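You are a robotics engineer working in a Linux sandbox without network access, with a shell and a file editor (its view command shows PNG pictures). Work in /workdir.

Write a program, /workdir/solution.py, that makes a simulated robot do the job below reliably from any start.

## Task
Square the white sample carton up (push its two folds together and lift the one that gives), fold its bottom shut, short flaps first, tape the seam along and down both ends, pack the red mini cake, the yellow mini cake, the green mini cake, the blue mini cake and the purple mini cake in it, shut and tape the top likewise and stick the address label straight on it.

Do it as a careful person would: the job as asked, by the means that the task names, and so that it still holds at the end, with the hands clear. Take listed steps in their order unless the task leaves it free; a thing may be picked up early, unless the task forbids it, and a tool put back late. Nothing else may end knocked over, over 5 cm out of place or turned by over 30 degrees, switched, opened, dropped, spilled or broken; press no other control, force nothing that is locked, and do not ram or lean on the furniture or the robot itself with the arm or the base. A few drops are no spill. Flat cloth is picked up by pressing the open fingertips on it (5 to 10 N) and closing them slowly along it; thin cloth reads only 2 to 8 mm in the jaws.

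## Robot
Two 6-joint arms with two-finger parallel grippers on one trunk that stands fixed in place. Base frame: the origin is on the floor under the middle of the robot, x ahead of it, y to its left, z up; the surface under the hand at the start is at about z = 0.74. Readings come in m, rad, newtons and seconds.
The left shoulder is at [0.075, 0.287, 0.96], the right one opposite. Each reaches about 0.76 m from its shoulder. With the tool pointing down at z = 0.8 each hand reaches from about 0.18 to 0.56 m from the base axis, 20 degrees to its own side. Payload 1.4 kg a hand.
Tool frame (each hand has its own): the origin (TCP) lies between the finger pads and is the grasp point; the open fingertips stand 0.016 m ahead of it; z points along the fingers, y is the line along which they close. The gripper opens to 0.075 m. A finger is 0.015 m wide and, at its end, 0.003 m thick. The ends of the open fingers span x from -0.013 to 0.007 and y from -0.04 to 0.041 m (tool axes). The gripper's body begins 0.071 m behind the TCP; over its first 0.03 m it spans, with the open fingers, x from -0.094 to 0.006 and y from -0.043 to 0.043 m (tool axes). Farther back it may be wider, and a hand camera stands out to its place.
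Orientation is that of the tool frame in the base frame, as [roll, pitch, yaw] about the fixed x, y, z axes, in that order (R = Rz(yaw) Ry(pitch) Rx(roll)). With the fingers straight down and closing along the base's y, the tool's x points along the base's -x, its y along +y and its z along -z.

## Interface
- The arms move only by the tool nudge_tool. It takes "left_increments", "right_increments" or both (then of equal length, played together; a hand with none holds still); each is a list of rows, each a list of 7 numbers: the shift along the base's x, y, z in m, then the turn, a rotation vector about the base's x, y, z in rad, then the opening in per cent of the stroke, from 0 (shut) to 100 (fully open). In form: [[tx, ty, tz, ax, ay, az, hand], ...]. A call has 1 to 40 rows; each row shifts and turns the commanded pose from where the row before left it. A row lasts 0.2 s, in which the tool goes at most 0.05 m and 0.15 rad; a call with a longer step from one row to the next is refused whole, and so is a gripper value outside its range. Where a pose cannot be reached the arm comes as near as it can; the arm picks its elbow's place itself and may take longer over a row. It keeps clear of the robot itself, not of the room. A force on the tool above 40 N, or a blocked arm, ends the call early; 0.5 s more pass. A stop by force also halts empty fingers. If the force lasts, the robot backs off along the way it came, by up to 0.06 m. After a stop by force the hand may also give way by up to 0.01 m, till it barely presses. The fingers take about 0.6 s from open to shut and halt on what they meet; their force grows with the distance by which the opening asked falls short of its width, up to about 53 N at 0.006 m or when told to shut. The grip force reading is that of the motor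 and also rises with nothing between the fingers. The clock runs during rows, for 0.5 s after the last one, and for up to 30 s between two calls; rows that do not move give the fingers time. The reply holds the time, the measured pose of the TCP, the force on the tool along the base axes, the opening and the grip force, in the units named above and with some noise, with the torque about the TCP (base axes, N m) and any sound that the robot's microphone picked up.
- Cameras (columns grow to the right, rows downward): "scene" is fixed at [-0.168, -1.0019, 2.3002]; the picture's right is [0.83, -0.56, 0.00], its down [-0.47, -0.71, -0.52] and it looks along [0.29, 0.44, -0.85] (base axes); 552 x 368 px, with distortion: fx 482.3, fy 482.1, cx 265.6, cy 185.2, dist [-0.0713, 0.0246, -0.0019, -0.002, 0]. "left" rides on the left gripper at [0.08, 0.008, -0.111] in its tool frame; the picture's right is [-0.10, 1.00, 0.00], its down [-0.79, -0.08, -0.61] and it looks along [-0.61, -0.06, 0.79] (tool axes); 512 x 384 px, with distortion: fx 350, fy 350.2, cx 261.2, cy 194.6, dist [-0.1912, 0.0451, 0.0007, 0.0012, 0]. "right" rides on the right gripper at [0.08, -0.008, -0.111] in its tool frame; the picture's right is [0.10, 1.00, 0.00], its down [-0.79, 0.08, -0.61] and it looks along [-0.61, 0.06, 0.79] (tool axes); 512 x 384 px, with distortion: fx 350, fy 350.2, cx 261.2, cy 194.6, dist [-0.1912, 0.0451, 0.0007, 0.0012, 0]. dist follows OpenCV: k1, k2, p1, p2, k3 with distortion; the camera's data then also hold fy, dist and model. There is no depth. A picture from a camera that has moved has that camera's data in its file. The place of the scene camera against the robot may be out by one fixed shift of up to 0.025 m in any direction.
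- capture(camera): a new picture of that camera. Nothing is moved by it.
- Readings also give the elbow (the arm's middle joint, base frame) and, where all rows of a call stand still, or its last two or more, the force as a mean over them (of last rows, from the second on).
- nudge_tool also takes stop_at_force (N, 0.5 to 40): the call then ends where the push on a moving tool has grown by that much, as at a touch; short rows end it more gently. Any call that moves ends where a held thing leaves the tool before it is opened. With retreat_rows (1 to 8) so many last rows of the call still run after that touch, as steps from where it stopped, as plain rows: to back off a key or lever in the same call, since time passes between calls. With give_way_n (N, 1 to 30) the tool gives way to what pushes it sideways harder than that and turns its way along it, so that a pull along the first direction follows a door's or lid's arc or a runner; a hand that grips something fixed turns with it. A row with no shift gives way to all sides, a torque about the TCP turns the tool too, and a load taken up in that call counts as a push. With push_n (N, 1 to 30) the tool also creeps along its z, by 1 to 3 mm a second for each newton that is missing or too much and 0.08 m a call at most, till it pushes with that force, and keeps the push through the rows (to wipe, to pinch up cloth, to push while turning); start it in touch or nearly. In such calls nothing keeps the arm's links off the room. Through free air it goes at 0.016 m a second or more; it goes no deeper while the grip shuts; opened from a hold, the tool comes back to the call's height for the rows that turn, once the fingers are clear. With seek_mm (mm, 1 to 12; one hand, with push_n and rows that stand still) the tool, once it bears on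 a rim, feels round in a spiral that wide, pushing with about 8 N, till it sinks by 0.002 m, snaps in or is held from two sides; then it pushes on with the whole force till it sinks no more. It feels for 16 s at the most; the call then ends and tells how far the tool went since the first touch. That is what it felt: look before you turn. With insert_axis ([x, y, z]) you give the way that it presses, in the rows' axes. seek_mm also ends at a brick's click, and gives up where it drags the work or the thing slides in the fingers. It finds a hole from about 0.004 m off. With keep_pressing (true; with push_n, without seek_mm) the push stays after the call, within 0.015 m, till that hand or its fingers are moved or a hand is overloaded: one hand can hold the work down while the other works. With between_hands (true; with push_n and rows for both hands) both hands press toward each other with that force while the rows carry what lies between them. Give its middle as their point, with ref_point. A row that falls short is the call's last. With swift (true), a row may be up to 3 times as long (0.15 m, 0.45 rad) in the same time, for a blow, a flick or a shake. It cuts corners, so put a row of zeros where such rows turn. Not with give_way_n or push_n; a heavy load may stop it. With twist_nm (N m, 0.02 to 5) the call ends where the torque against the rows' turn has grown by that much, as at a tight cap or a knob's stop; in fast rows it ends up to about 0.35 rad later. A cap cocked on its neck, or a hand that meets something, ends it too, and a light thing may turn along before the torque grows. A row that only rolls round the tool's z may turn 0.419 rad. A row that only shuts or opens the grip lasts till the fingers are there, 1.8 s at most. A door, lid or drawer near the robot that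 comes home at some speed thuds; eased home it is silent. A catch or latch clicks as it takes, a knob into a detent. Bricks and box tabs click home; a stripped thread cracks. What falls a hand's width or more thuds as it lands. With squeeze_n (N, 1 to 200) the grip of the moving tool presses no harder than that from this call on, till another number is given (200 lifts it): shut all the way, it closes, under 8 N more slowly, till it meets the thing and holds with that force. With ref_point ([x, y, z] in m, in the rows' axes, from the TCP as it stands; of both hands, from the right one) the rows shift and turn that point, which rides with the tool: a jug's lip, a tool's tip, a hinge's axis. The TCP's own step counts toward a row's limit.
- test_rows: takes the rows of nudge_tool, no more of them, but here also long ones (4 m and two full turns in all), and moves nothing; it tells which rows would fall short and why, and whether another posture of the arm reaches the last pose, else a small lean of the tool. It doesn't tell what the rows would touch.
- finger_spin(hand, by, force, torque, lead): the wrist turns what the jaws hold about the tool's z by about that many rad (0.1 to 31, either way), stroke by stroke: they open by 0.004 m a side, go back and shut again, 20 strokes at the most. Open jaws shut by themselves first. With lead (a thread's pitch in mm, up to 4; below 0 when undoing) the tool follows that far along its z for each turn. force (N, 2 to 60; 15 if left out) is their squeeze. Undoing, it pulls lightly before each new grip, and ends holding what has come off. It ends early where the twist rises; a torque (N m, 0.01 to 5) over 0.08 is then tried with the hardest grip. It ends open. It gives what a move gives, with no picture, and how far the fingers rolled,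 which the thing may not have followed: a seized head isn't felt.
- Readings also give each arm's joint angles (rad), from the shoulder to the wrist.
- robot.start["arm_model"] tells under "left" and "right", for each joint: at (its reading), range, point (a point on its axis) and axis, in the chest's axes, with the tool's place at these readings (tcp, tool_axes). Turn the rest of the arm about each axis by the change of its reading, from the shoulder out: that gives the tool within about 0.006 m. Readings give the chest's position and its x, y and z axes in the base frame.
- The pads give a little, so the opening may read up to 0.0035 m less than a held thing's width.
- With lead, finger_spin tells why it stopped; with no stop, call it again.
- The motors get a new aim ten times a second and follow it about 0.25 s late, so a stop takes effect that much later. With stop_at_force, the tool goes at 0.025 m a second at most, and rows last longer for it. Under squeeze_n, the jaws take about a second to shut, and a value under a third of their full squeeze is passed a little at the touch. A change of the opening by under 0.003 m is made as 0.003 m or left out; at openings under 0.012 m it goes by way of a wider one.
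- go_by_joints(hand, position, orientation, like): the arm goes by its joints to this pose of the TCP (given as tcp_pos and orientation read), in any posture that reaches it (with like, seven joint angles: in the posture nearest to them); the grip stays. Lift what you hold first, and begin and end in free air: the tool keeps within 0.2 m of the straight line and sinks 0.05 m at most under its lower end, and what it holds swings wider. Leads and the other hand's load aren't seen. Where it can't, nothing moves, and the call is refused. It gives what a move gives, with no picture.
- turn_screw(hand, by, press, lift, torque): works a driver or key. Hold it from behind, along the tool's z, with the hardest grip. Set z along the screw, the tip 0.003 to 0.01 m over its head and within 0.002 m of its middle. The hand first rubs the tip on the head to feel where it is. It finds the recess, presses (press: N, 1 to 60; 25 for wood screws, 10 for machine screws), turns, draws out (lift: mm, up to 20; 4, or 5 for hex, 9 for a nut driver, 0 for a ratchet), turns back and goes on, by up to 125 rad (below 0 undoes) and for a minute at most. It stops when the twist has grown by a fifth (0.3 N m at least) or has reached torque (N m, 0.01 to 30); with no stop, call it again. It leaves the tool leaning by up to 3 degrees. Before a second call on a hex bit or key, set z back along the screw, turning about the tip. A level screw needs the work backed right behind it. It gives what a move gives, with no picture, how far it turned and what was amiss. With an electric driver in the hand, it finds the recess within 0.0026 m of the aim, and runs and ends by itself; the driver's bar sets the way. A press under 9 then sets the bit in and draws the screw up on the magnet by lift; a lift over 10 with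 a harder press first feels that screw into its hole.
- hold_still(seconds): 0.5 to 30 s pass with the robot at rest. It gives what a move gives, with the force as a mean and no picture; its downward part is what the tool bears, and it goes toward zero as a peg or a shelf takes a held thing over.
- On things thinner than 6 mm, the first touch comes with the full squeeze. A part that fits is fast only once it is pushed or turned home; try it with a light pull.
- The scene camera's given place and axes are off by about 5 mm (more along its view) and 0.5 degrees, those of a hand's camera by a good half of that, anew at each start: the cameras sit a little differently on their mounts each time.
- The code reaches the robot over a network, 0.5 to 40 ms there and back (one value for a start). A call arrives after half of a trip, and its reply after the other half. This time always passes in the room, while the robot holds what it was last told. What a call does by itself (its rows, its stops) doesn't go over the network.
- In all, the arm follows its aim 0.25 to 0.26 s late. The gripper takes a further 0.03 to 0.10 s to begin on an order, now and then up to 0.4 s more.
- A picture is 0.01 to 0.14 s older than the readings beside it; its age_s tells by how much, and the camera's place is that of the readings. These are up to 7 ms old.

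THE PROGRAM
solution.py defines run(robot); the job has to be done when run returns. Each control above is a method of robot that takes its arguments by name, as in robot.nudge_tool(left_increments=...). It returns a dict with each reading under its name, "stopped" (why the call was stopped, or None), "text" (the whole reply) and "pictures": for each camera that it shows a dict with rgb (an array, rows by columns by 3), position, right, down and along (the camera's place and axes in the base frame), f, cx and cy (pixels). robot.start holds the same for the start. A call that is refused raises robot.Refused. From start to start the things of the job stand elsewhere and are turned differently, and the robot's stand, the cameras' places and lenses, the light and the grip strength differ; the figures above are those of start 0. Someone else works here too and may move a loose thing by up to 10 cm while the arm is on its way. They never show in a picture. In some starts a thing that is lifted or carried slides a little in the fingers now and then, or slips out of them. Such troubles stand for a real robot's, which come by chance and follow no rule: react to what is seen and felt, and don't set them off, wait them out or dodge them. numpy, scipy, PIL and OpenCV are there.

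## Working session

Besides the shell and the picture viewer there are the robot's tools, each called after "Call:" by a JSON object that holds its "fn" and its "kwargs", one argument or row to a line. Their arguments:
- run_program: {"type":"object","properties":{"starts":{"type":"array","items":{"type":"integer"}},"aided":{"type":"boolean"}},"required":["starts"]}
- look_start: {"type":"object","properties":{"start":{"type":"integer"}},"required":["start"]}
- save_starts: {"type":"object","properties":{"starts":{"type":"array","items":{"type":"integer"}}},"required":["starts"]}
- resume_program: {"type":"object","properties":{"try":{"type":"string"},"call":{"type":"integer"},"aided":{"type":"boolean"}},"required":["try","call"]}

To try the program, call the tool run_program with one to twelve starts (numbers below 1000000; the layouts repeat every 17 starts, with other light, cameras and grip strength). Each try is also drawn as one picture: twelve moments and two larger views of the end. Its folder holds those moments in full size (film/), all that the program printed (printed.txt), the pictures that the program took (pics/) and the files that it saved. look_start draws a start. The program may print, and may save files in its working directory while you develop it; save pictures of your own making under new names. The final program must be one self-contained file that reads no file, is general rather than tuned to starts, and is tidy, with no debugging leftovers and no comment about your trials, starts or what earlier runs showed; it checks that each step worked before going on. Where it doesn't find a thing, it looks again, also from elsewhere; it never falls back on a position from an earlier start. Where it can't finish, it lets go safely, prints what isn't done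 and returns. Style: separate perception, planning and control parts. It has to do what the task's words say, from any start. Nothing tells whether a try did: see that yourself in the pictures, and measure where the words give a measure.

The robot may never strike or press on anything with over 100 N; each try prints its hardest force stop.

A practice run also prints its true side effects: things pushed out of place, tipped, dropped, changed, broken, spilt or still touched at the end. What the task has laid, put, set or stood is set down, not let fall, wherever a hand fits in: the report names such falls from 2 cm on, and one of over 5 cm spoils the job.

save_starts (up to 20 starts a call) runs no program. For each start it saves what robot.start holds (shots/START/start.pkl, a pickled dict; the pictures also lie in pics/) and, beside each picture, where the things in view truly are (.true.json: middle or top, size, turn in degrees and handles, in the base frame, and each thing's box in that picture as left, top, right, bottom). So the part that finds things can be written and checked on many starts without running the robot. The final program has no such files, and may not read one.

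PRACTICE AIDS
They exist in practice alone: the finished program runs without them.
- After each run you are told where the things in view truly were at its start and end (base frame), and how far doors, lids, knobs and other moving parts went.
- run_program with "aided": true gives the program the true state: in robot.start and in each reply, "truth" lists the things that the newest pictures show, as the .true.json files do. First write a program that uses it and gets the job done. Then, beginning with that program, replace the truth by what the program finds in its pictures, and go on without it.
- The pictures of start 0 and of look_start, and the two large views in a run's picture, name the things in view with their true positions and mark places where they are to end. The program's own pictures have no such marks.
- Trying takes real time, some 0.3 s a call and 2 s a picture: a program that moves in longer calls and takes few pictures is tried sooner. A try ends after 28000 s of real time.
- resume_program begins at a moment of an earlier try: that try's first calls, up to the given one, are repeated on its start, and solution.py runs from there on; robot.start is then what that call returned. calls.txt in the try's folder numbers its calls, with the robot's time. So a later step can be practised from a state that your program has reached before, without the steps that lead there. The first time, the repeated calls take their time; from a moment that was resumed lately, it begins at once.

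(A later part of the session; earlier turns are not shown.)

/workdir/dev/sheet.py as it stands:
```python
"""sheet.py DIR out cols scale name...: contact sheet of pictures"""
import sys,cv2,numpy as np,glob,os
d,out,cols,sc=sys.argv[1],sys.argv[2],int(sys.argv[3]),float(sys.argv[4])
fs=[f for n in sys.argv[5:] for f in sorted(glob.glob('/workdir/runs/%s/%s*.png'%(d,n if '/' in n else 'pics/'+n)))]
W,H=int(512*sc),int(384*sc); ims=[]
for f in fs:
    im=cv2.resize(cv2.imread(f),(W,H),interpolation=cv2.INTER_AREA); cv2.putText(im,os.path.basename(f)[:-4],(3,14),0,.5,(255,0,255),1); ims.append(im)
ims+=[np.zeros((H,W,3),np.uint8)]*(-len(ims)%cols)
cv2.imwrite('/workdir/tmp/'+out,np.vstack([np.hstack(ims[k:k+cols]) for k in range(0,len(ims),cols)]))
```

```bash
cd /workdir/dev; ./py sheet.py 111_start5007 s1.png 3 1.0 437_right 446_right 459_right 464_right 492_right 532_right; cat drive.py; cat mover.py
```

```text
"""dev driver: truth-backed finders, checkpoints, dry world"""
import glob, time, copy
import job as J
from job import *
from lab import Lab, log, pickle, os, sys, traceback
from lab2 import true_carton
np.set_printoptions(precision=3,suppress=True,linewidth=200)
import worker as W
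def relabel(c,guess):
    best=None
    for s in ((1,1,1),(1,-1,-1),(-1,1,-1),(-1,-1,1)):
        T=c.T@pose(R=np.diag(s).astype(float)); score=np.trace(T[:3,:3].T@guess.T[:3,:3])
        if best is None or score>best[0]: best=(score,Carton(T,{(e*s[2],a,d*s[a]):v for (e,a,d),v in c.flaps.items()},c.shear*s[2]))
    return best[1]
def truth_carton(truth):
    """frame with z toward the top end"""
    loc={'left':-EX,'right':EX,'front':EY,'back':-EY}
    shear=(90-truth.get('right wall',truth.get('left wall'))['now'])*DEG; best=None
    for sh in (shear,-shear):
        c=Carton(np.eye(4),None,sh); P=[];Q=[]
        for k,t in truth.items():
            w=k.split()
            if k=='carton': P.append(c.hinge(1,1,1)[:3,3]*vec(1,1,0)); Q.append(t['centre'])
            elif w[-1]=='flap':
                key=(1 if w[1]=='top' else -1,int(w[0] in('front','back')),int(loc[w[0]].sum())); P.append(c.hinge(*key)[:3,3]); Q.append(t['pivot']); c.flaps[key]=t['now']*DEG
            elif w[-1]=='wall': P.append(c.hinge(1,int(w[0]=='back'),int(loc[w[0]].sum()))[:3,3]*vec(1,1,0)); Q.append(t['centre'])
        P,Q=np.array(P),np.array(Q); R,e=Rotation.align_vectors(Q-Q.mean(0),P-P.mean(0)); R=R.as_matrix(); c.T=pose(Q.mean(0)-R@P.mean(0),R)
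        if best is None or e<best[0]: best=(e,c)
    return best[1],best[0]
def show(c):
    f=lambda e:' '.join('%d'%round(c.flaps[(e,)+k[1:]]/DEG) for k in (LEFT_FLAP,RIGHT_FLAP,NEAR_FLAP,FAR_FLAP))
    return 'at %s yaw %.1f z%s shear %.1f LRNF %s / %s'%(c.T[:3,3],azimuth(c.T[:3,0])/DEG,c.T[:3,2].round(2),c.shear/DEG,f(1),f(-1))
def err(t,x): return 'NONE' if x is None else '%.0f %.0f %.1f'%(*(x.middle-t.middle)[:2]*1000,difference(t.T,x.T)[5]/DEG*bool(x.TURN))
def cerr(t,c): return err(t,c)+' z%.0f sh%.1f fl '%((c.T-t.T)[2,3]*1000,(c.shear-t.shear)/DEG)+' '.join('%.0f'%((c.flaps[k]-t.flaps[k])/DEG) for k in SHORT_FLAPS+LONG_FLAPS)
NAMES=['survey','upend','bottom','turn',*COLOURS,'top','label']
def true_thing(lab,name,near):
    if name=='gun': t=lab.truth['red tape gun']; return Gun.lying_at(t['centre'],t['yaw']*DEG)
    if name=='feeder': t=lab.truth['address label']; return Feeder(pose(t['centre'],rz((t['yaw']+90)*DEG)))
    if name in COLOURS: return Cake(on_table(min(lab.cakes if lab.n>60 else lab.all_cakes.values(),key=lambda t:norm(t['centre']-near.middle))['centre']),name)
    fresh={k:t for k,t in lab.truth.items() if t['n']>lab.n-2 or lab.n<60}
    c,e=truth_carton({**{k:t for k,t in lab.truth.items() if 'wall' in k and not any('wall' in f for f in fresh)},**fresh})
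    for k,t in lab.truth.items():
        w=k.split()
        if w[-1]=='flap': c.flaps[(1 if w[1]=='top' else -1,int(w[0] in('front','back')),1 if w[0] in('right','front') else -1)]=t['now']*DEG
    return relabel(c,near)
class Stop(BaseException): pass
class DevJob(Job):
    stage=0; troubles=0; limit=99
    def true(s,name,near):
        try: return true_thing(s.arms.robot,name,near)
        except Exception: return None
    def keep(s,kind,**k):
        a=s.arms; pickle.dump(dict(kind=kind,views=k.pop('views',None) or [e.view for e in s.seen],n=a.robot.n,arms=[a.spheres(h,a.where(h)) for h in SIDE],things=dict(s.things),**k),open('see_%03d_%s.pkl'%(a.robot.n,kind),'wb'))
    def survey(s):
        def cal(views):
            m=calibrate(views); s.views=views; log('MISFIT %.2f'%m[1]); return m
        W.calibrate=cal; super().survey(); true={k:s.true(k,s.things[k]) for k in SOUGHT}
        s.keep('things',views=s.__dict__.pop('views'),true={**s.things,**true})
        log('FOUND',*['%s %s [%s]'%(k,s.things[k].middle[:2].round(2),true[k] and err(true[k],s.things[k])) for k in SOUGHT])
    def see_carton(s,*g,**k):
        guesses=g or s.guesses or [s.carton]; before=dict(s.things); c=super().see_carton(*g,**k); t=s.true('carton',c)
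        log('SEE',s.arms.robot.n,sys._getframe(1).f_code.co_name,show(c),'off',err(guesses[0],c),'like %.2f'%likeness(c,s.seen),'ERR',t and cerr(t,c))
        for n in ('gun',*COLOURS):
            if s.things.get(n) is not before.get(n): log('MOVED',n,err(before[n],s.things[n]))
        s.keep('carton',expected=guesses[0],guesses=guesses,true=t or c)
        if not k: checkpoint(s)
        return c
    def still_there(s,name,hand,*a,**k):
        e=s.things[name]
        try: return super().still_there(name,hand,*a,**k)
        finally:
            x=s.things.get(name); t=s.true(name,x or e); log('THING',s.arms.robot.n,name,'off',err(e,x),'like %.2f'%likeness(x or e,s.seen),'ERR',t and err(t,x)); s.keep(name if name not in COLOURS else 'cake',expected=e,true=t or x)
    def sight_gun(s):
        g=None
        try: g=super().sight_gun(); return g
        finally:
            G=Gun(s.arms.where('right')@inv(TAPING_GRIP)); c=s.carton; t=s.true('carton',c); tg=dict(s.arms.robot.truth.get('red tape gun',{})); s.keep('sight',expected=G,true=t,gun=tg)
            from gtrue import true_gun
            N=g is not None and GunNose(s.arms.where('right')@inv(g))
            log('SIGHT',s.arms.robot.n,N and (inv(G.T)@N.T)[:3,3]*1000,N and 'like %.2f'%likeness(N,s.seen,.3),'true',tg and t and (inv(G.T)@c.T@inv(t.T)@true_gun(G.T,tg))[:3,3]*1000,'gap %.3f'%np.ptp(c.gap))
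    def hold_long_flaps(s):
        try: super().hold_long_flaps()
        finally: log('HOLD %.1f'%(1000*(s.arms.where('left')-s.arms.aimed('left'))[2,3]))
    def tape(s,grip):
        a=s.arms; old=a.track; out=[]
        def tr(legs,*x,**k):
            old(legs,*x,**k); st=legs[0]['right'][0]
            if norm(st.wrench[:3])>3: out.append('%d'%(1000*(tf(a.where('right'),st.at)-tf(st.T,st.at))@unit(st.wrench[:3])))
        a.track=tr
        try: super().tape(grip)
        finally: a.__dict__.pop('track',0); log('BEYOND',*out)
    def look_inside(s,*a):
        ev=super().look_inside(*a); c=s.carton; s.keep('inside',expected=c,true=c)
        log('INSIDE',s.arms.robot.n,a,'fit %.2f'%edge_fit(c,ev)); return ev
    def lift(s,hand,name,*a):
        if name=='gun': log('STAYS %.2f'%likeness(s.things[name],s.seen,.05)); s.keep('near',expected=s.things[name],true=s.things[name])
        log('LIFT',s.arms.robot.n,hand,name,'width %.4f'%s.arms.width(hand)); super().lift(hand,name,*a)
    def check_seat(s,a,b,g):
        log('SEAT',s.arms.robot.n,g is TAPING_GRIP,a.sum(),b.sum(),'%.2f'%((a!=b).sum()/max(1,a.sum()))); super().check_seat(a,b,g)
    def is_taped(s):
        if not s.carton.shut: return False
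        a=taped_share(s.carton,s.seen,-.115,.115),taped_depth(s.carton,s.seen,-1); r=super().is_taped()
        log('TAPE %.2f %.3f'%a,'%.3f'%taped_depth(s.carton,s.seen,1),r); s.keep('tape',expected=s.carton,true=s.carton); return r
    def recover(s):
        log('RECOVER',s.arms.robot.n)
        try: super().recover()
        except Exception: log(traceback.format_exc()); raise
    def attempt(s,step,tries=6):
        def f():
            try: step()
            except Exception as e:
                log('TROUBLE',s.arms.robot.n,e,'<',*[x.name+':%d'%x.lineno for x in traceback.extract_tb(e.__traceback__)[1:]]); s.arms.robot.capture(camera='scene'); s.troubles+=1
                if s.troubles>s.limit: raise Stop
                raise
        return super().attempt(f,tries)
def checkpoint(job):
    a=job.arms; lab=a.robot; d={k:v for k,v in a.__dict__.items() if k not in('robot','reading','track')}
    for f in glob.glob('ck_%03d_*'%lab.n): os.remove(f)
    pickle.dump(dict(arms=d,job={k:v for k,v in job.__dict__.items() if k not in('arms','things','seen','troubles','limit')},n=lab.n,truth=lab.truth,cakes=lab.cakes,all_cakes=lab.all_cakes,
        reading={k:v for k,v in a.reading.items() if k!='pictures'}),open('ck_%03d_%s.pkl'%(lab.n,(NAMES+['end'])[job.stage]),'wb'))
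def load_checkpoint(job,lab,f):
    d=pickle.load(open(f,'rb')); job.arms.__dict__.update(d["arms"]); job.arms.reading=d['reading']; job.things=job.arms.things; job.__dict__.update(d['job'])
    lab.n,lab.truth,lab.cakes,lab.all_cakes=d['n'],d['truth'],d['cakes'],d['all_cakes']
def run(robot,ck=None,until=None,limit=5):
    lab=Lab(robot); t0=time.time()
    if ck:
        class S: start=pickle.load(open(ck,'rb'))['reading']
        job=DevJob(S); job.arms.robot=lab; load_checkpoint(job,lab,ck); job.look(SIDE)
    else: job=DevJob(lab)
    job.limit=limit; steps=job.steps(); last=NAMES.index(until)+1 if until else len(steps)
    try:
        while job.stage<last and job.attempt(steps[job.stage][1]):
            log('DONE',lab.n,NAMES[job.stage],'t=%.0f real=%.0f cpu=%.0f'%(job.arms.reading['time'],time.time()-t0,time.process_time())); job.stage+=1; checkpoint(job)
        if job.stage==len(steps): job.attempt(job.return_gun,3); job.park(*SIDE)
        print('reached',(NAMES+['end'])[job.stage])
    except (Exception,Stop) as e:
        isinstance(e,Stop) or log(traceback.format_exc()); print('FAILED',lab.n,NAMES[min(job.stage,10)],repr(e))
from control import *


PARK = {"left": vec(-0.5, -0.3, 1.7, 1.3, 1.57, 0), "right": vec(-0.7, -0.3, 1.7, 1.3, 1.57, 0)}
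NOTHING = np.zeros((0, 4))


class Mover(Arms):
    """Arms that find their own way among the known things."""

    def __init__(self, robot):
        super().__init__(robot)
        self.things = {"table": TABLE, "trunk": TRUNK}
        self.held = {hand: NOTHING for hand in SIDE}
        self.leeway = 0.0  # merit that is granted to every pose

    def blocks(self, without=()):
        return [block for name, thing in self.things.items() if name not in without for block in thing.blocks()]

    @contextlib.contextmanager
    def supposing(self, changes):
        """Plan as if the named things were as given; None stands for gone."""
        known = self.things
        self.things = {name: thing for name, thing in {**known, **changes}.items() if thing}
        try:
            yield
        finally:
            self.things = known

    def shape(self, hand, opening=None):
        return np.vstack([hand_balls(hand, self.goal[hand].opening if opening is None else opening), self.held[hand]])

    def posture(self, hand):
        return self.model[hand].joints_for(self.aimed(hand))

    def spheres(self, hand, poses, opening=None):
        return arm_balls(self.model[hand], self.model[hand].rough_joints(np.asarray(poses)), self.shape(hand, opening))

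    def body(self, hand):
        """Spheres round the arm as it stands, without its load."""
        return arm_balls(self.model[hand], self.joints(hand), hand_balls(hand, self.goal[hand].opening))

    def commanded_spheres(self, hand, steps, opening):
        return arm_balls(self.model[hand], [self.command_joints(hand, step) for step in steps], hand_balls(hand, opening))

    def room(self, hand, opening=None, without=(), alone=False):
        other = OTHER[hand]
        return Room(self.model[hand], self.shape(hand, opening), self.blocks(without), None if alone else self.spheres(other, self.aimed(other)))

    def merits(self, hand, poses, opening=None, without=(), touched=(), alone=True, ends=2):
        """How roomy each pose is: the least of joint margin (rad) and clearance (dm).
        The fingers' ends count for nothing, and the hand may come close to the touched blocks."""
        poses = np.asarray(poses)
        postures = self.model[hand].rough_joints(poses.reshape(-1, 4, 4))
        merits = np.min([joint_margin(postures)] + [0.6 * np.abs(postures - q).max(1) - 0.04 for q in self.barred[hand]], 0)
        reached = merits > -0.05 - self.leeway
        if reached.any():
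            room = self.room(hand, opening, without, alone)
            room.in_hand = room.in_hand[ends:]
            room_merits = 10 * room.clearance(postures[reached])
            if touched:
                room_merits = np.minimum(room_merits, 0.05 + 20 * gaps(*arm_balls(room.model, postures[reached], room.in_hand), touched))
            merits[reached] = np.minimum(merits[reached], room_merits)
        return merits.reshape(poses.shape[:-2]) + self.leeway

    def way(self, hand, target, opening):
        q = self.model[hand].joints_for(self.within_reach(hand, target)) if np.ndim(target) == 2 else target
        if joint_margin(q) < -0.1:
            raise Failure("a pose is beyond the reach of the %s arm" % hand)
        shunned = self.blocks(set(self.things) - {"carton"})
        return self.room(hand, max(self.goal[hand].opening, opening)).route(self.posture(hand), q, shunned)

    def travel(self, targets, opening=None, **options):
        """Move hands to postures or poses, round whatever is in the way; both at once where they stay well apart."""
        opening = {hand: self.goal[hand].opening if opening is None else opening[hand] if isinstance(opening, dict) else opening for hand in targets}
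        waiting = list(targets)
        while waiting:
            routes = {hand: route for hand in waiting for route in [self.way(hand, targets[hand], opening[hand])] if route}
            if not routes:
                stuck = OTHER[waiting[0]]
                if len(waiting) < 2 or norm(self.posture(stuck) - PARK[stuck]) < 0.01:
                    raise Failure("the %s arm has no free way" % waiting[0])
                self.travel({stuck: PARK[stuck]})
                continue
            if len(routes) == 2:
                a, b = (arm_balls(self.model[hand], self.postures_along(hand, routes[hand]), self.shape(hand, STROKE)) for hand in SIDE)
                if min(gaps_between((a[0][i], a[1]), (b[0][j], b[1])).min() for i, j in (np.s_[5:, :-5], np.s_[:, :], np.s_[:-5, 5:])) < 0.03:
                    del routes["left"]
            stop = self.swing(routes, opening, **options)
            if stop:
                raise Failure("an arm was stopped on its way: %s" % stop)
            waiting = [hand for hand in waiting if hand not in routes]
        for hand in self.adrift & set(targets):
            with contextlib.suppress(self.robot.Refused):
                self.jump(hand, inverse(hand, self.aim[hand]), self.goal[hand])

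    def take(self, hand, spheres, mass=0.0, centre=(0, 0, 0)):
        """From now on the hand carries these spheres and this mass, given in the tool frame."""
        self.held[hand], self.model[hand].load = spheres, (mass, np.asarray(centre, float))

    def let_go(self, hand, opening):
        """Open the hand where it is, with no push left in the arm that would throw it down."""
        self.take(hand, NOTHING)
        self.play({hand: [Step(raised(self.where(hand), 0.002), opening=opening)] * 3})
```

View /workdir/tmp/s1.png

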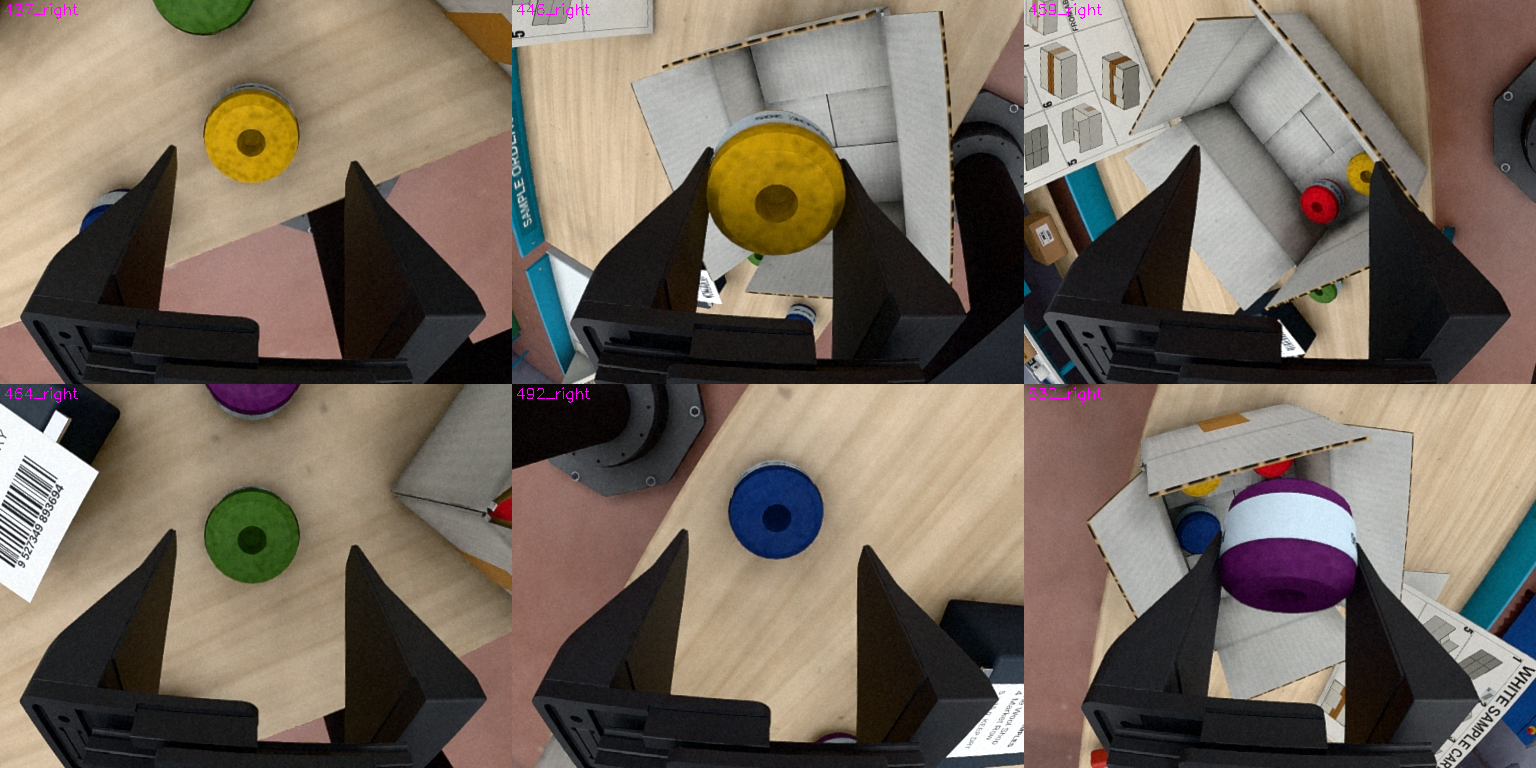

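```bash
cd /workdir/dev; ./py sheet.py 111_start5007 s1.png 3 1.0 501_right 517_left 518_right 521_right 547_left 548_right; cat lab.py | head -70; ls ../runs/112_start5007 ../runs/111_start5007; cat build.py; grep -n "class Drum" -A42 things.py geometry.py | cut -d- -f3- | head -60
```

```text
"""dev harness: recording, truth, checkpoints"""
import pickle, json, os, sys, traceback
from survey import *
from rec import Rec, rundir, load
np.set_printoptions(precision=3,suppress=True,linewidth=200)
LOG=[None]
def log(*a):
    if LOG[0] is None: LOG[0]=open('log.txt','w')
    print(*a,file=LOG[0],flush=True)
class Lab(Rec):
    def __init__(s,robot):
        s.truth={}; s.cakes=[]; s.all_cakes={}; super().__init__(robot)
    def dump(s,name,kw,r):
        super().dump(name,kw,r)
        for l in r.get('text','').split('\n'):
            if l and not l.startswith(('left_','right_','time','chest','taken','stops so far')) and 'joints allow' not in l: log('TEXT',s.n,l)
        ck=[t for t in r.get('truth',[]) if t['name']=='mini cake']
        if ck: s.cakes=ck
        s.all_cakes.update({tuple(np.round(t['centre'],2)):t for t in ck})
        for t in r.get('truth',[]): t['n']=s.n
        if r.get('heard'): log('HEARD',s.n,r['heard'])
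        s.now={t['name'].replace('white sample ','').replace('carton ',''):t for t in r.get('truth',[])}
        s.truth.update(s.now)
    def angles(s):
        return ' '.join('%s=%.1f'%(''.join(w[0] if w!='back' else 'k' for w in k.split()),t['now']) for k,t in sorted(s.now.items()) if 'now' in t and (t['now']!=0 or 'wall' in k))
    def state(s):
        c=s.now.get('carton',{})
        return '[%d] %s %s yaw %s tilt %s'%(s.n,s.angles(),c.get('centre'),c.get('yaw'),c.get('tilt'))
def save(name,arms,**extra):
    r=arms.robot
    pickle.dump(dict(n=r.n,model=arms.model,aim=arms.aim,goal=arms.goal,truth=r.truth,cakes=r.cakes,reading={k:v for k,v in arms.reading.items() if k!='pictures'},extra=extra),open('ck_%s.pkl'%name,'wb'))
    print('ck',name,r.n); log('ck',name,r.n)
def restore(robot,run,name):
    r=Lab(robot)
    if name=='survey':
        a=Arms(r); v,sc,m=pickle.load(open(rundir(run)+'/survey.pkl','rb')); a.aim={h:forward(h,PARK[h]) for h in SIDE}; a.adopt(m); r.n=51
        for _,_,_,x in load(run)[:53]:
            r.truth.update({t['name'].replace('white sample ','').replace('carton ',''):t for t in x.get('truth',[])})
        return r,a,{}
    d=pickle.load(open(rundir(run)+'/ck_%s.pkl'%name,'rb'))
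    class Stub: start=d['reading']
    a=Arms(Stub); a.robot=r; a.model,a.aim,a.goal=d['model'],d['aim'],d['goal']; r.n=d['n']; r.truth={**d['truth'],**r.truth}; r.cakes=d['cakes']
    return r,a,d['extra']
def tip(T): return tf(T,TIP)
def camera_pose(arms,hand,eye,target,up):
    """tool pose that puts the camera at eye looking at target"""
    s=SIDE[hand]; C=pose((.08,.008*s,-.111),frame(vec(-.61,-.06*s,.79),x=vec(-.1*s,1,0)))
    return pose(eye,frame(np.asarray(target)-eye,y=up))@inv(C)
def aim_camera(arms,hand,eye,target):
    c=[camera_pose(arms,hand,np.asarray(eye,float),np.asarray(target,float),expm(unit(np.asarray(target)-eye)*a)@vec(.3,.2,1)) for a in np.arange(0,6.28,.2)]
    T=max(c,key=arms.model[hand].margin); return T,arms.model[hand].margin(T)
def shot(arms,hand,eye,target,views):
    T,m=aim_camera(arms,hand,eye,target)
    if m<.02: log('no view',eye,m); return
    arms.jump(hand,arms.model[hand].joints_for(T)); arms.rest(); views.append(arms.look(hand)); pickle.dump(views,open('views.pkl','wb'))
../runs/111_start5007:
calls.txt
film
film.png
pics
printed.txt
solution.py

../runs/112_start5007:
calls.txt
film
film.png
pics
printed.txt
solution.py
"""python build.py [out]: join the parts into one file and list unused names"""
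import re, sys, ast
PARTS='geometry things views finders planning search plans control mover worker job'.split()
head=open('/workdir/dev/head.txt').read()
texts=[re.sub(r'\Afrom \w+ import \*\n+','',open('/workdir/dev/%s.py'%p).read()).strip('\n') for p in PARTS]
s=head+'\n\n\n'.join(texts)+'\n'
open(sys.argv[1] if sys.argv[1:] else '/workdir/tmp/final.py','w').write(s)
tree=ast.parse(s); names=set()
for n in ast.walk(tree):
    if isinstance(n,(ast.FunctionDef,ast.ClassDef)): names.add(n.name)
    elif isinstance(n,ast.Name) and isinstance(n.ctx,ast.Store): names.add(n.id)
    elif isinstance(n,ast.Attribute) and isinstance(n.ctx,ast.Store): names.add(n.attr)
    elif isinstance(n,ast.alias): names.add(n.asname or n.name)
print('unused:',[n for n in sorted(names) if len(re.findall(r'\b%s\b'%n,s))<2])
for f in ast.walk(tree):
    if isinstance(f,ast.FunctionDef):
        loads={n.id for n in ast.walk(f) if isinstance(n,ast.Name) and isinstance(n.ctx,ast.Load)}
        idle=({n.id for n in ast.walk(f) if isinstance(n,ast.Name) and isinstance(n.ctx,ast.Store)}|{a.arg for a in f.args.args})-loads-{'_','self','cls'}
        if idle: print('idle in',f.name,idle)
top=[n.name for n in tree.body if isinstance(n,(ast.FunctionDef,ast.ClassDef))]
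print('twice:',{n for n in top if top.count(n)>1},'lines',s.count('\n'),'longest',max(map(len,s.split('\n'))))
things.py:63:class Drum(Block):
    """A cylinder about the z axis of a frame."""

    def __init__(self, T, radius, z, colour=None):
        super().__init__(T, (-radius, radius), (-radius, radius), z, colour)

    def outside(self, local):
        return np.stack([np.hypot(local[..., 0], local[..., 1]), np.abs(local[..., 2])], -1) - self.half[1:]

    def crossings(self, eye, rays):
        first, last = super().crossings(eye, rays)
        square = rays[0] ** 2 + rays[1] ** 2
        middle = -eye[:2] @ rays[:2] / square
        half = np.sqrt(np.maximum(middle ** 2 + (self.half[0] ** 2 - eye[:2] @ eye[:2]) / square, 0))
        return np.maximum(first, middle - half), np.minimum(last, middle + half)

    def edges(self):
        rim = np.array([[heading(k * PI / 7), heading((k + 1) * PI / 7)] for k in range(14)])
        return tf(self.T, np.concatenate([rim + EZ, rim - EZ]) * self.half)


class Solid(list):
    """Blocks that stand fixed."""

    def blocks(self):
        return self


TABLE = Solid([Block(np.eye(4), (-2, 2), (-2, 2), (0, TABLE_Z))])
TRUNK = Solid([Block(np.eye(4), (-0.3, 0.163), (-0.44, 0.44), (0.7, 0.863)), Block(np.eye(4), (-0.1, 0.04), (-0.055, 0.055), (0.8, 2))])


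# ---- the things of the job ----------------------------------------------------------
LENGTH, WIDTH, HEIGHT, FLAP, CARD = 0.2435, 0.1735, 0.101, 0.086, 0.0035
SHORT_HEIGHT = HEIGHT - 2 * CARD
END, TOP, FLOOR = (LENGTH + CARD) / 2, (HEIGHT + CARD) / 2, (CARD - SHORT_HEIGHT) / 2
LEFT_FLAP, RIGHT_FLAP, NEAR_FLAP, FAR_FLAP = (1, 0, -1), (1, 0, 1), (1, 1, -1), (1, 1, 1)
LONG_FLAPS, SHORT_FLAPS = (NEAR_FLAP, FAR_FLAP), (LEFT_FLAP, RIGHT_FLAP)
FLAT = 88 * DEG
COLOURS = ("red", "yellow", "green", "blue", "purple")


class Thing:
```

View /workdir/tmp/s1.png

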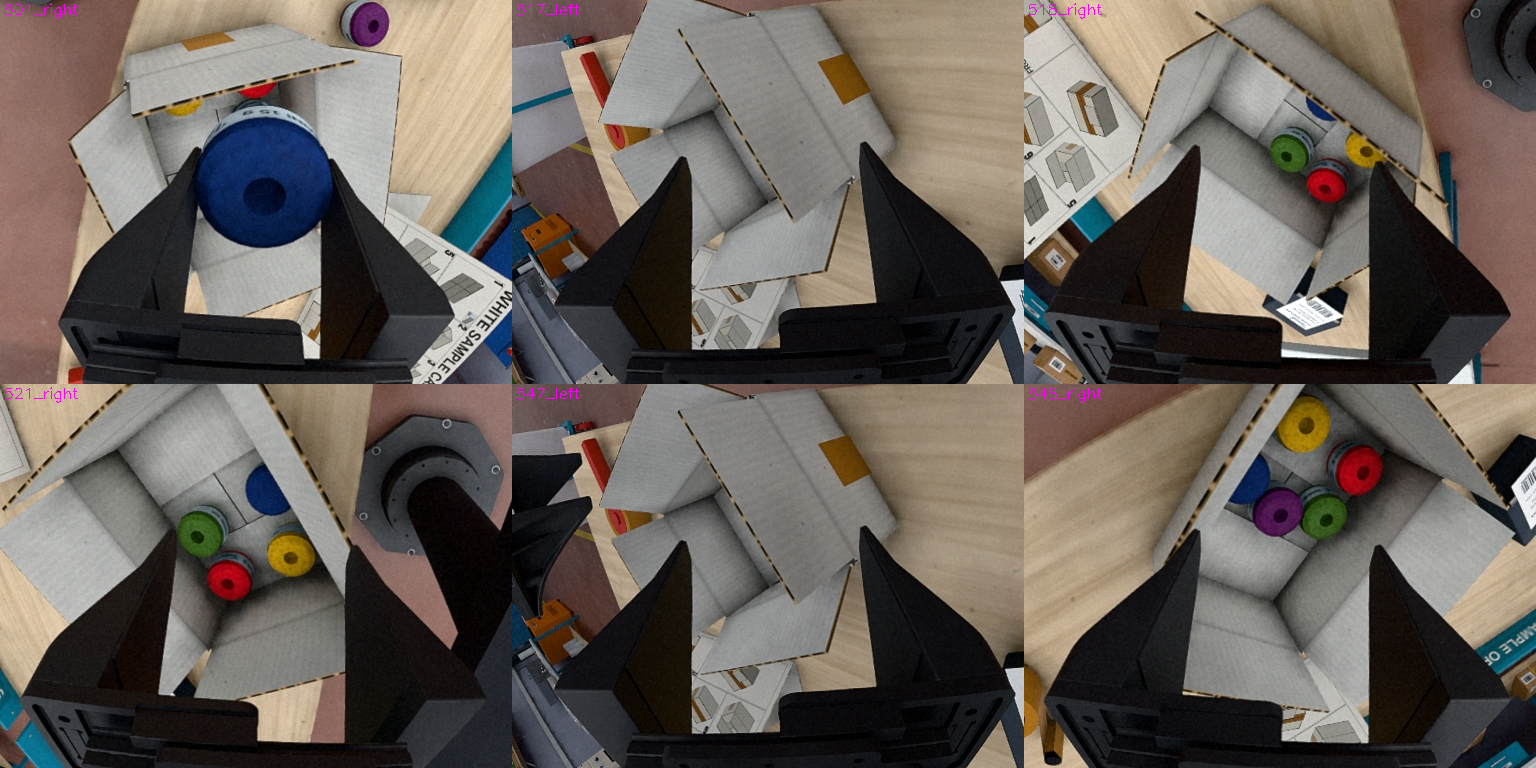

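```bash
cd /workdir/dev; cat ed.py; grep -n "def track" -A32 control.py; grep -n "def settle" -A22 control.py; grep -n "^def best" -B12 -A12 *.py | grep -v "^x\|^old" | head -50; grep -n "^def plan_view" -A22 plans.py; grep -n "^def hand_balls" -A18 planning.py; grep -n "class Carton" -A100 things.py | grep "def \|property"; grep -n "class Thing" -A30 things.py
```

```text
"""dev helper: replace whole functions/methods by name"""
import re
def put(path,new,name=None,after=None):
    s=open(path).read(); new=new.strip('\n')+'\n'
    ind=re.match(r' *',new)[0]; own=re.search(r'(?:def|class) (\w+)',new)[1]
    def span(n):
        m=re.search(r'^%s(?:def|class) %s\b'%(ind,n),s,re.M); assert m,n
        e=re.compile(r'\n\n+(?= {0,%d}\S)|\n*\Z'%len(ind)).search(s,m.end()); return m.start(),e.start()+1
    if after: a=b=span(after)[1]; new=('\n' if ind else '\n\n')+new
    else: a,b=span(name or own)
    open(path,'w').write(s[:a]+new+s[b:])
def cut(path,name):
    s=open(path).read(); m=re.search(r'^( *)(?:def|class) %s\b'%name,s,re.M)
    e=re.compile(r'\n\n+(?= {0,%d}\S)|\n*\Z'%len(m[1])).search(s,m.end()); open(path,'w').write(s[:m.start()]+s[e.end():])
def sub(path,a,b,n=1):
    s=open(path).read(); assert s.count(a)>=1 and (n==0 or s.count(a)==n),(s.count(a),a); open(path,'w').write(s.replace(a,b))
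176:    def track(self, legs, free=np.eye(3), gain=0.6, meanwhile=None, sliding=False, **options):
177-        """Follow legs of steps, one leg a call, and make up along the free directions for where the tools fall short.
178-        Another hand may take plain steps meanwhile. If sliding, what is between the fingers may leave them."""
179-        for leg in legs:
180-            for hand in leg:
181-                self.bias[hand] = self.bias[hand] @ np.transpose(free) @ free
182-            paths = {**{hand: [step.shifted(self.bias[hand]) for step in steps] for hand, steps in leg.items()}, **(meanwhile or {})}
183-            stop = self.follow(paths, **options)
184-            if sliding and "left the tool" in str(stop):
185-                stop = self.follow(paths, **options)
186-            if stop:
187-                raise Failure("an arm was stopped: %s" % stop)
188-            for hand, steps in leg.items():
189-                short = tf(steps[-1].T, steps[-1].at) - tf(self.where(hand), steps[-1].at)
190-                self.bias[hand] = np.clip(self.bias[hand] + gain * (short @ np.transpose(free)) @ free, -0.03, 0.03)
167:    def settle(self, targets, tolerance=0.0015, tries=3):
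168-        """Make up for the joints' friction till the tools truly stand at their targets."""
169-        for _ in range(tries):
170-            errors = {hand: difference(self.where(hand), T) for hand, T in targets.items()}
171-            off = {hand: d for hand, d in errors.items() if norm(d[:3]) > tolerance or norm(d[3:]) > 10 * tolerance}
172-            if not off:
173-                break
174-            self.follow({hand: [moved(self.aimed(hand), 0.8 * d)] for hand, d in off.items()})
175-
176-    def track(self, legs, free=np.eye(3), gain=0.6, meanwhile=None, sliding=False, **options):
177-        """Follow legs of steps, one leg a call, and make up along the free directions for where the tools fall short.
178-        Another hand may take plain steps meanwhile. If sliding, what is between the fingers may leave them."""
179-        for leg in legs:
180-            for hand in leg:
181-                self.bias[hand] = self.bias[hand] @ np.transpose(free) @ free
182-            paths = {**{hand: [step.shifted(self.bias[hand]) for step in steps] for hand, steps in leg.items()}, **(meanwhile or {})}
183-            stop = self.follow(paths, **options)
184-            if sliding and "left the tool" in str(stop):
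185-                stop = self.follow(paths, **options)
186-            if stop:
187-                raise Failure("an arm was stopped: %s" % stop)
188-            for hand, steps in leg.items():
189-                short = tf(steps[-1].T, steps[-1].at) - tf(self.where(hand), steps[-1].at)
search.py-4-# =====================================================================================
search.py-5-# Planning: choosing among poses
search.py-6-# =====================================================================================
search.py-7-ATTITUDES = np.array([rz(a * DEG) @ ry((p - 90) * DEG) @ FINGERS_DOWN @ rz(r * DEG)
search.py-8-                      for p in range(20, 101, 10) for a in range(-105, 106, 15) for r in range(-100, 101, 25)])
search.py-9-
search.py-10-
search.py-11-def require(merit, what):
search.py-12-    if merit < -0.04:
search.py-13-        raise Cramped("there is no room or reach to %s" % what)
search.py-14-
search.py-15-
search.py:16:def best(choices, merits, what, enough=0.3, liking=0.0):
search.py-17-    """The choice with the highest merit; among those with enough, the best liked."""
search.py-18-    k = int(np.argmax(np.minimum(merits, enough) + 0.01 * np.asarray(merits) + liking))
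search.py-19-    require(merits[k], what)
search.py-20-    return choices[k]
search.py-21-
search.py-22-
search.py-23-def first_fit(here, sites, tests, what, to_stay=0.05, to_go=0.14):
search.py-24-    """The thing where it is, or else at the nearest of the sites, if its least merit in the tests is enough; else the best of them."""
search.py-25-    found = (-9, here)
search.py-26-    for site in [here] + sorted(sites, key=lambda site: separation(site, here)):
search.py-27-        merit = 9
search.py-28-        for test in tests:
--
search.py-46-    total, came_from = cost[0], []
search.py-47-    for row in cost[1:]:
search.py-48-        options = total[:, None, :] + change
search.py-49-        came_from.append(options.argmin(2))
search.py-50-        total = options.min(2) + row
search.py-51-    manner, setting = np.unravel_index(total.argmin(), total.shape)
search.py-52-    chosen = [setting]
search.py-53-    for back in came_from[::-1]:
search.py-54-        chosen.insert(0, back[manner, chosen[0]])
search.py-55-    return manner, chosen, float(merits[np.arange(len(chosen)), manner, chosen].min())
search.py-56-
search.py-57-
search.py:58:def best_pair(arms, poses, merits, opening, count=40):
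search.py-59-    """Of each hand's paths, poses by (waypoint, choice), the two that are roomiest together, and their merit."""
search.py-60-    top = {hand: np.argsort(-merits[hand])[:count] for hand in SIDE}
search.py-61-    spheres = {hand: [arms.spheres(hand, poses[hand][:, k], opening) for k in top[hand]] for hand in SIDE}
search.py-62-    found = (-9, 0, 0)
search.py-63-    for i, a in zip(top["left"], spheres["left"]):
search.py-64-        for j, b in zip(top["right"], spheres["right"]):
search.py-65-            own = min(merits["left"][i], merits["right"][j]) + 0.05 * (merits["left"][i] + merits["right"][j])
search.py-66-            if own > found[0]:
search.py-67-                found = max(found, (min(own, 12 * gaps_between(a, b).min()), i, j))
search.py-68-    return {"left": poses["left"][:, found[1]], "right": poses["right"][:, found[2]]}, found[0]
search.py-69-
33:def plan_view(arms, hand, target, direction, distance=0.42, beside=None):
34-    """A pose from which the hand's camera looks at the target, as nearly as can be along the direction, and past the other hand
35-    where it is or at the pose beside."""
36-    sight = unit(vec(-0.47, -0.046 * SIDE[hand], 0.88))
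37-    attitudes = ATTITUDES[ATTITUDES @ sight @ unit(direction) > 0.6]
38-    poses = np.concatenate([poses_at([target], attitudes, EYE + reach * sight)[0] for reach in (distance, distance - 0.07)])
39-    other, radii = arms.spheres(OTHER[hand], arms.aimed(OTHER[hand]) if beside is None else beside)
40-    merits = kept_apart(arms, hand, poses, arms.merits(hand, poses, STROKE, alone=False, ends=0), STROKE, (other, radii + 0.02)) - 0.1
41-    eyes = poses[:, :3, 3] + poses[:, :3, :3] @ EYE
42-    line = eyes[:, None] + np.linspace(0.1, 0.7, 7)[:, None] * (target - eyes)[:, None]
43-    hidden = np.clip(0.05 - gaps_between((line, np.zeros(7)), (other, radii)), 0, 0.1)
44-    swing = np.abs(arms.model[hand].rough_joints(poses) - arms.posture(hand)).max(1)
45-    liking = 0.4 * poses[:, :3, :3] @ sight @ unit(direction) - 0.025 * swing - 2 * hidden + 0.3 * np.linalg.norm(eyes - target, axis=1)
46-    return best(poses, merits, "look", 0.2, np.where(merits > 0, liking, -9))
47-
48-
49-def plan_drag(arms, carton, goal, spots):
50-    """Closed fingertips on spots of the carton's upper side, and their paths as they take it to the goal."""
51-    cartons = [carton.moved_to(between(carton.T, goal, part)) for part in np.linspace(0, 1, 4)]
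52-    poses = {hand: poses_at([c.at(*spot) for c in cartons], STEEP) for hand, spot in spots.items()}
53-    merits = {hand: [np.minimum(arms.merits(hand, row, 0, ("carton", "table"), c.blocks(), ends=4), -0.62 - STEEP[:, 2, 2])
54-                     for row, c in zip(poses[hand], cartons)] for hand in spots}
55-    if len(spots) == 2:
7:def hand_balls(hand, opening):
8-    """Spheres that cover the gripper and its camera in the tool frame; the first four are the fingers' ends."""
9-    half = opening / 2
10-    fingers = [(x, side * (half + y), z, r) for x, y, z, r in (
11-        (-0.002, 0, 0.011, 0.005), (-0.004, 0, -0.004, 0.009), (-0.009, 0.001, -0.024, 0.014), (-0.008, 0.007, -0.052, 0.015),
12-        (-0.035, 0.007, -0.052, 0.015), (-0.06, 0.007, -0.066, 0.013)) for side in (-1, 1)]
13-    body = [(x, y, -0.088, 0.02) for x in (-0.012, -0.044, -0.076) for y in (-0.027, 0, 0.027)]
14-    camera = vec(0.08, 0.008 * SIDE[hand], -0.115)
15-    return np.vstack([fingers, body, balls((-0.044, 0, -0.125), (-0.044, 0, -0.18), 0.038, 3),
16-                      balls((0, 0, -0.112), camera, 0.008, 5)[:-1], np.r_[camera, 0.018]])
17-
18-
19-def arm_balls(model, postures, in_hand):
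20-    """Centres (posture, sphere, xyz) and radii of the spheres of a hand and of its arm."""
21-    s, q = -SIDE[model.hand], np.atleast_2d(postures) + model.zeros
22-    R = turns(2, s * q[:, 0])
23-    shoulder = arm_base(model.hand) + 0.02 * R[:, :, 0]
24-    R = R @ turns(1, q[:, 1])
25-    elbow = shoulder + 0.264 * R[:, :, 2]
131-    def __init__(self, T, flaps=None, shear=0.0):
136-    def folded(self, flaps):
139-    def closed(self, angle=PI / 2):
143-    def sheared(self, shear, from_above=False):
150-    @property
151-    def lies(self):
154-    @property
155-    def shut(self):
158-    @property
159-    def gapes(self):
163-    @property
164-    def gap(self):
168-    @property
169-    def traps_short_flaps(self):
172-    def other_end(self):
177-    def hinge(self, end, axis, side):
186-    def flap(self, key, angle=None):
190-    def blocks(self, without=(), without_walls=(), trim=0.0):
200-    def solids(self):
204-    def points(self, count=7):
210-def on_table(place, yaw=0.0, height=0.0):
214-def lying(yaw):
219-def lying_carton(place, yaw, shear, flaps=None):
225-def footing(carton):
105:class Thing:
106-    """Something on the table. Its blocks keep the arms away; its solids say how it looks.
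107-    SIZE is its extent about its MIDDLE, and TURN how far it has to be turned either way to look for it."""
108-    MIDDLE, SIZE, TURN = vec(0, 0, 0), 0.1, PI
109-
110-    def __init__(self, T):
111-        self.T = T
112-
113-    @property
114-    def middle(self):
115-        return tf(self.T, self.MIDDLE)
116-
117-    def at(self, x, y, z):
118-        return tf(self.T, (x, y, z))
119-
120-    def moved_to(self, T):
121-        twin = copy.copy(self)
122-        twin.T = T
123-        return twin
124-
125-
126-class Carton(Thing):
127-    """The carton's frame lies in its middle, x along the seam and z through the end that is being worked on.
128-    Flaps are named (end, axis, side); their angles count inward from the wall. Shear is what it lacks of being square."""
129-    SIZE, TURN = 0.25, 80 * DEG
130-
131-    def __init__(self, T, flaps=None, shear=0.0):
132-        super().__init__(T)
133-        self.shear = shear
134-        self.flaps = dict(flaps or {(end, axis, side): 0.0 for end in (1, -1) for axis in (0, 1) for side in (1, -1)})
135-
```

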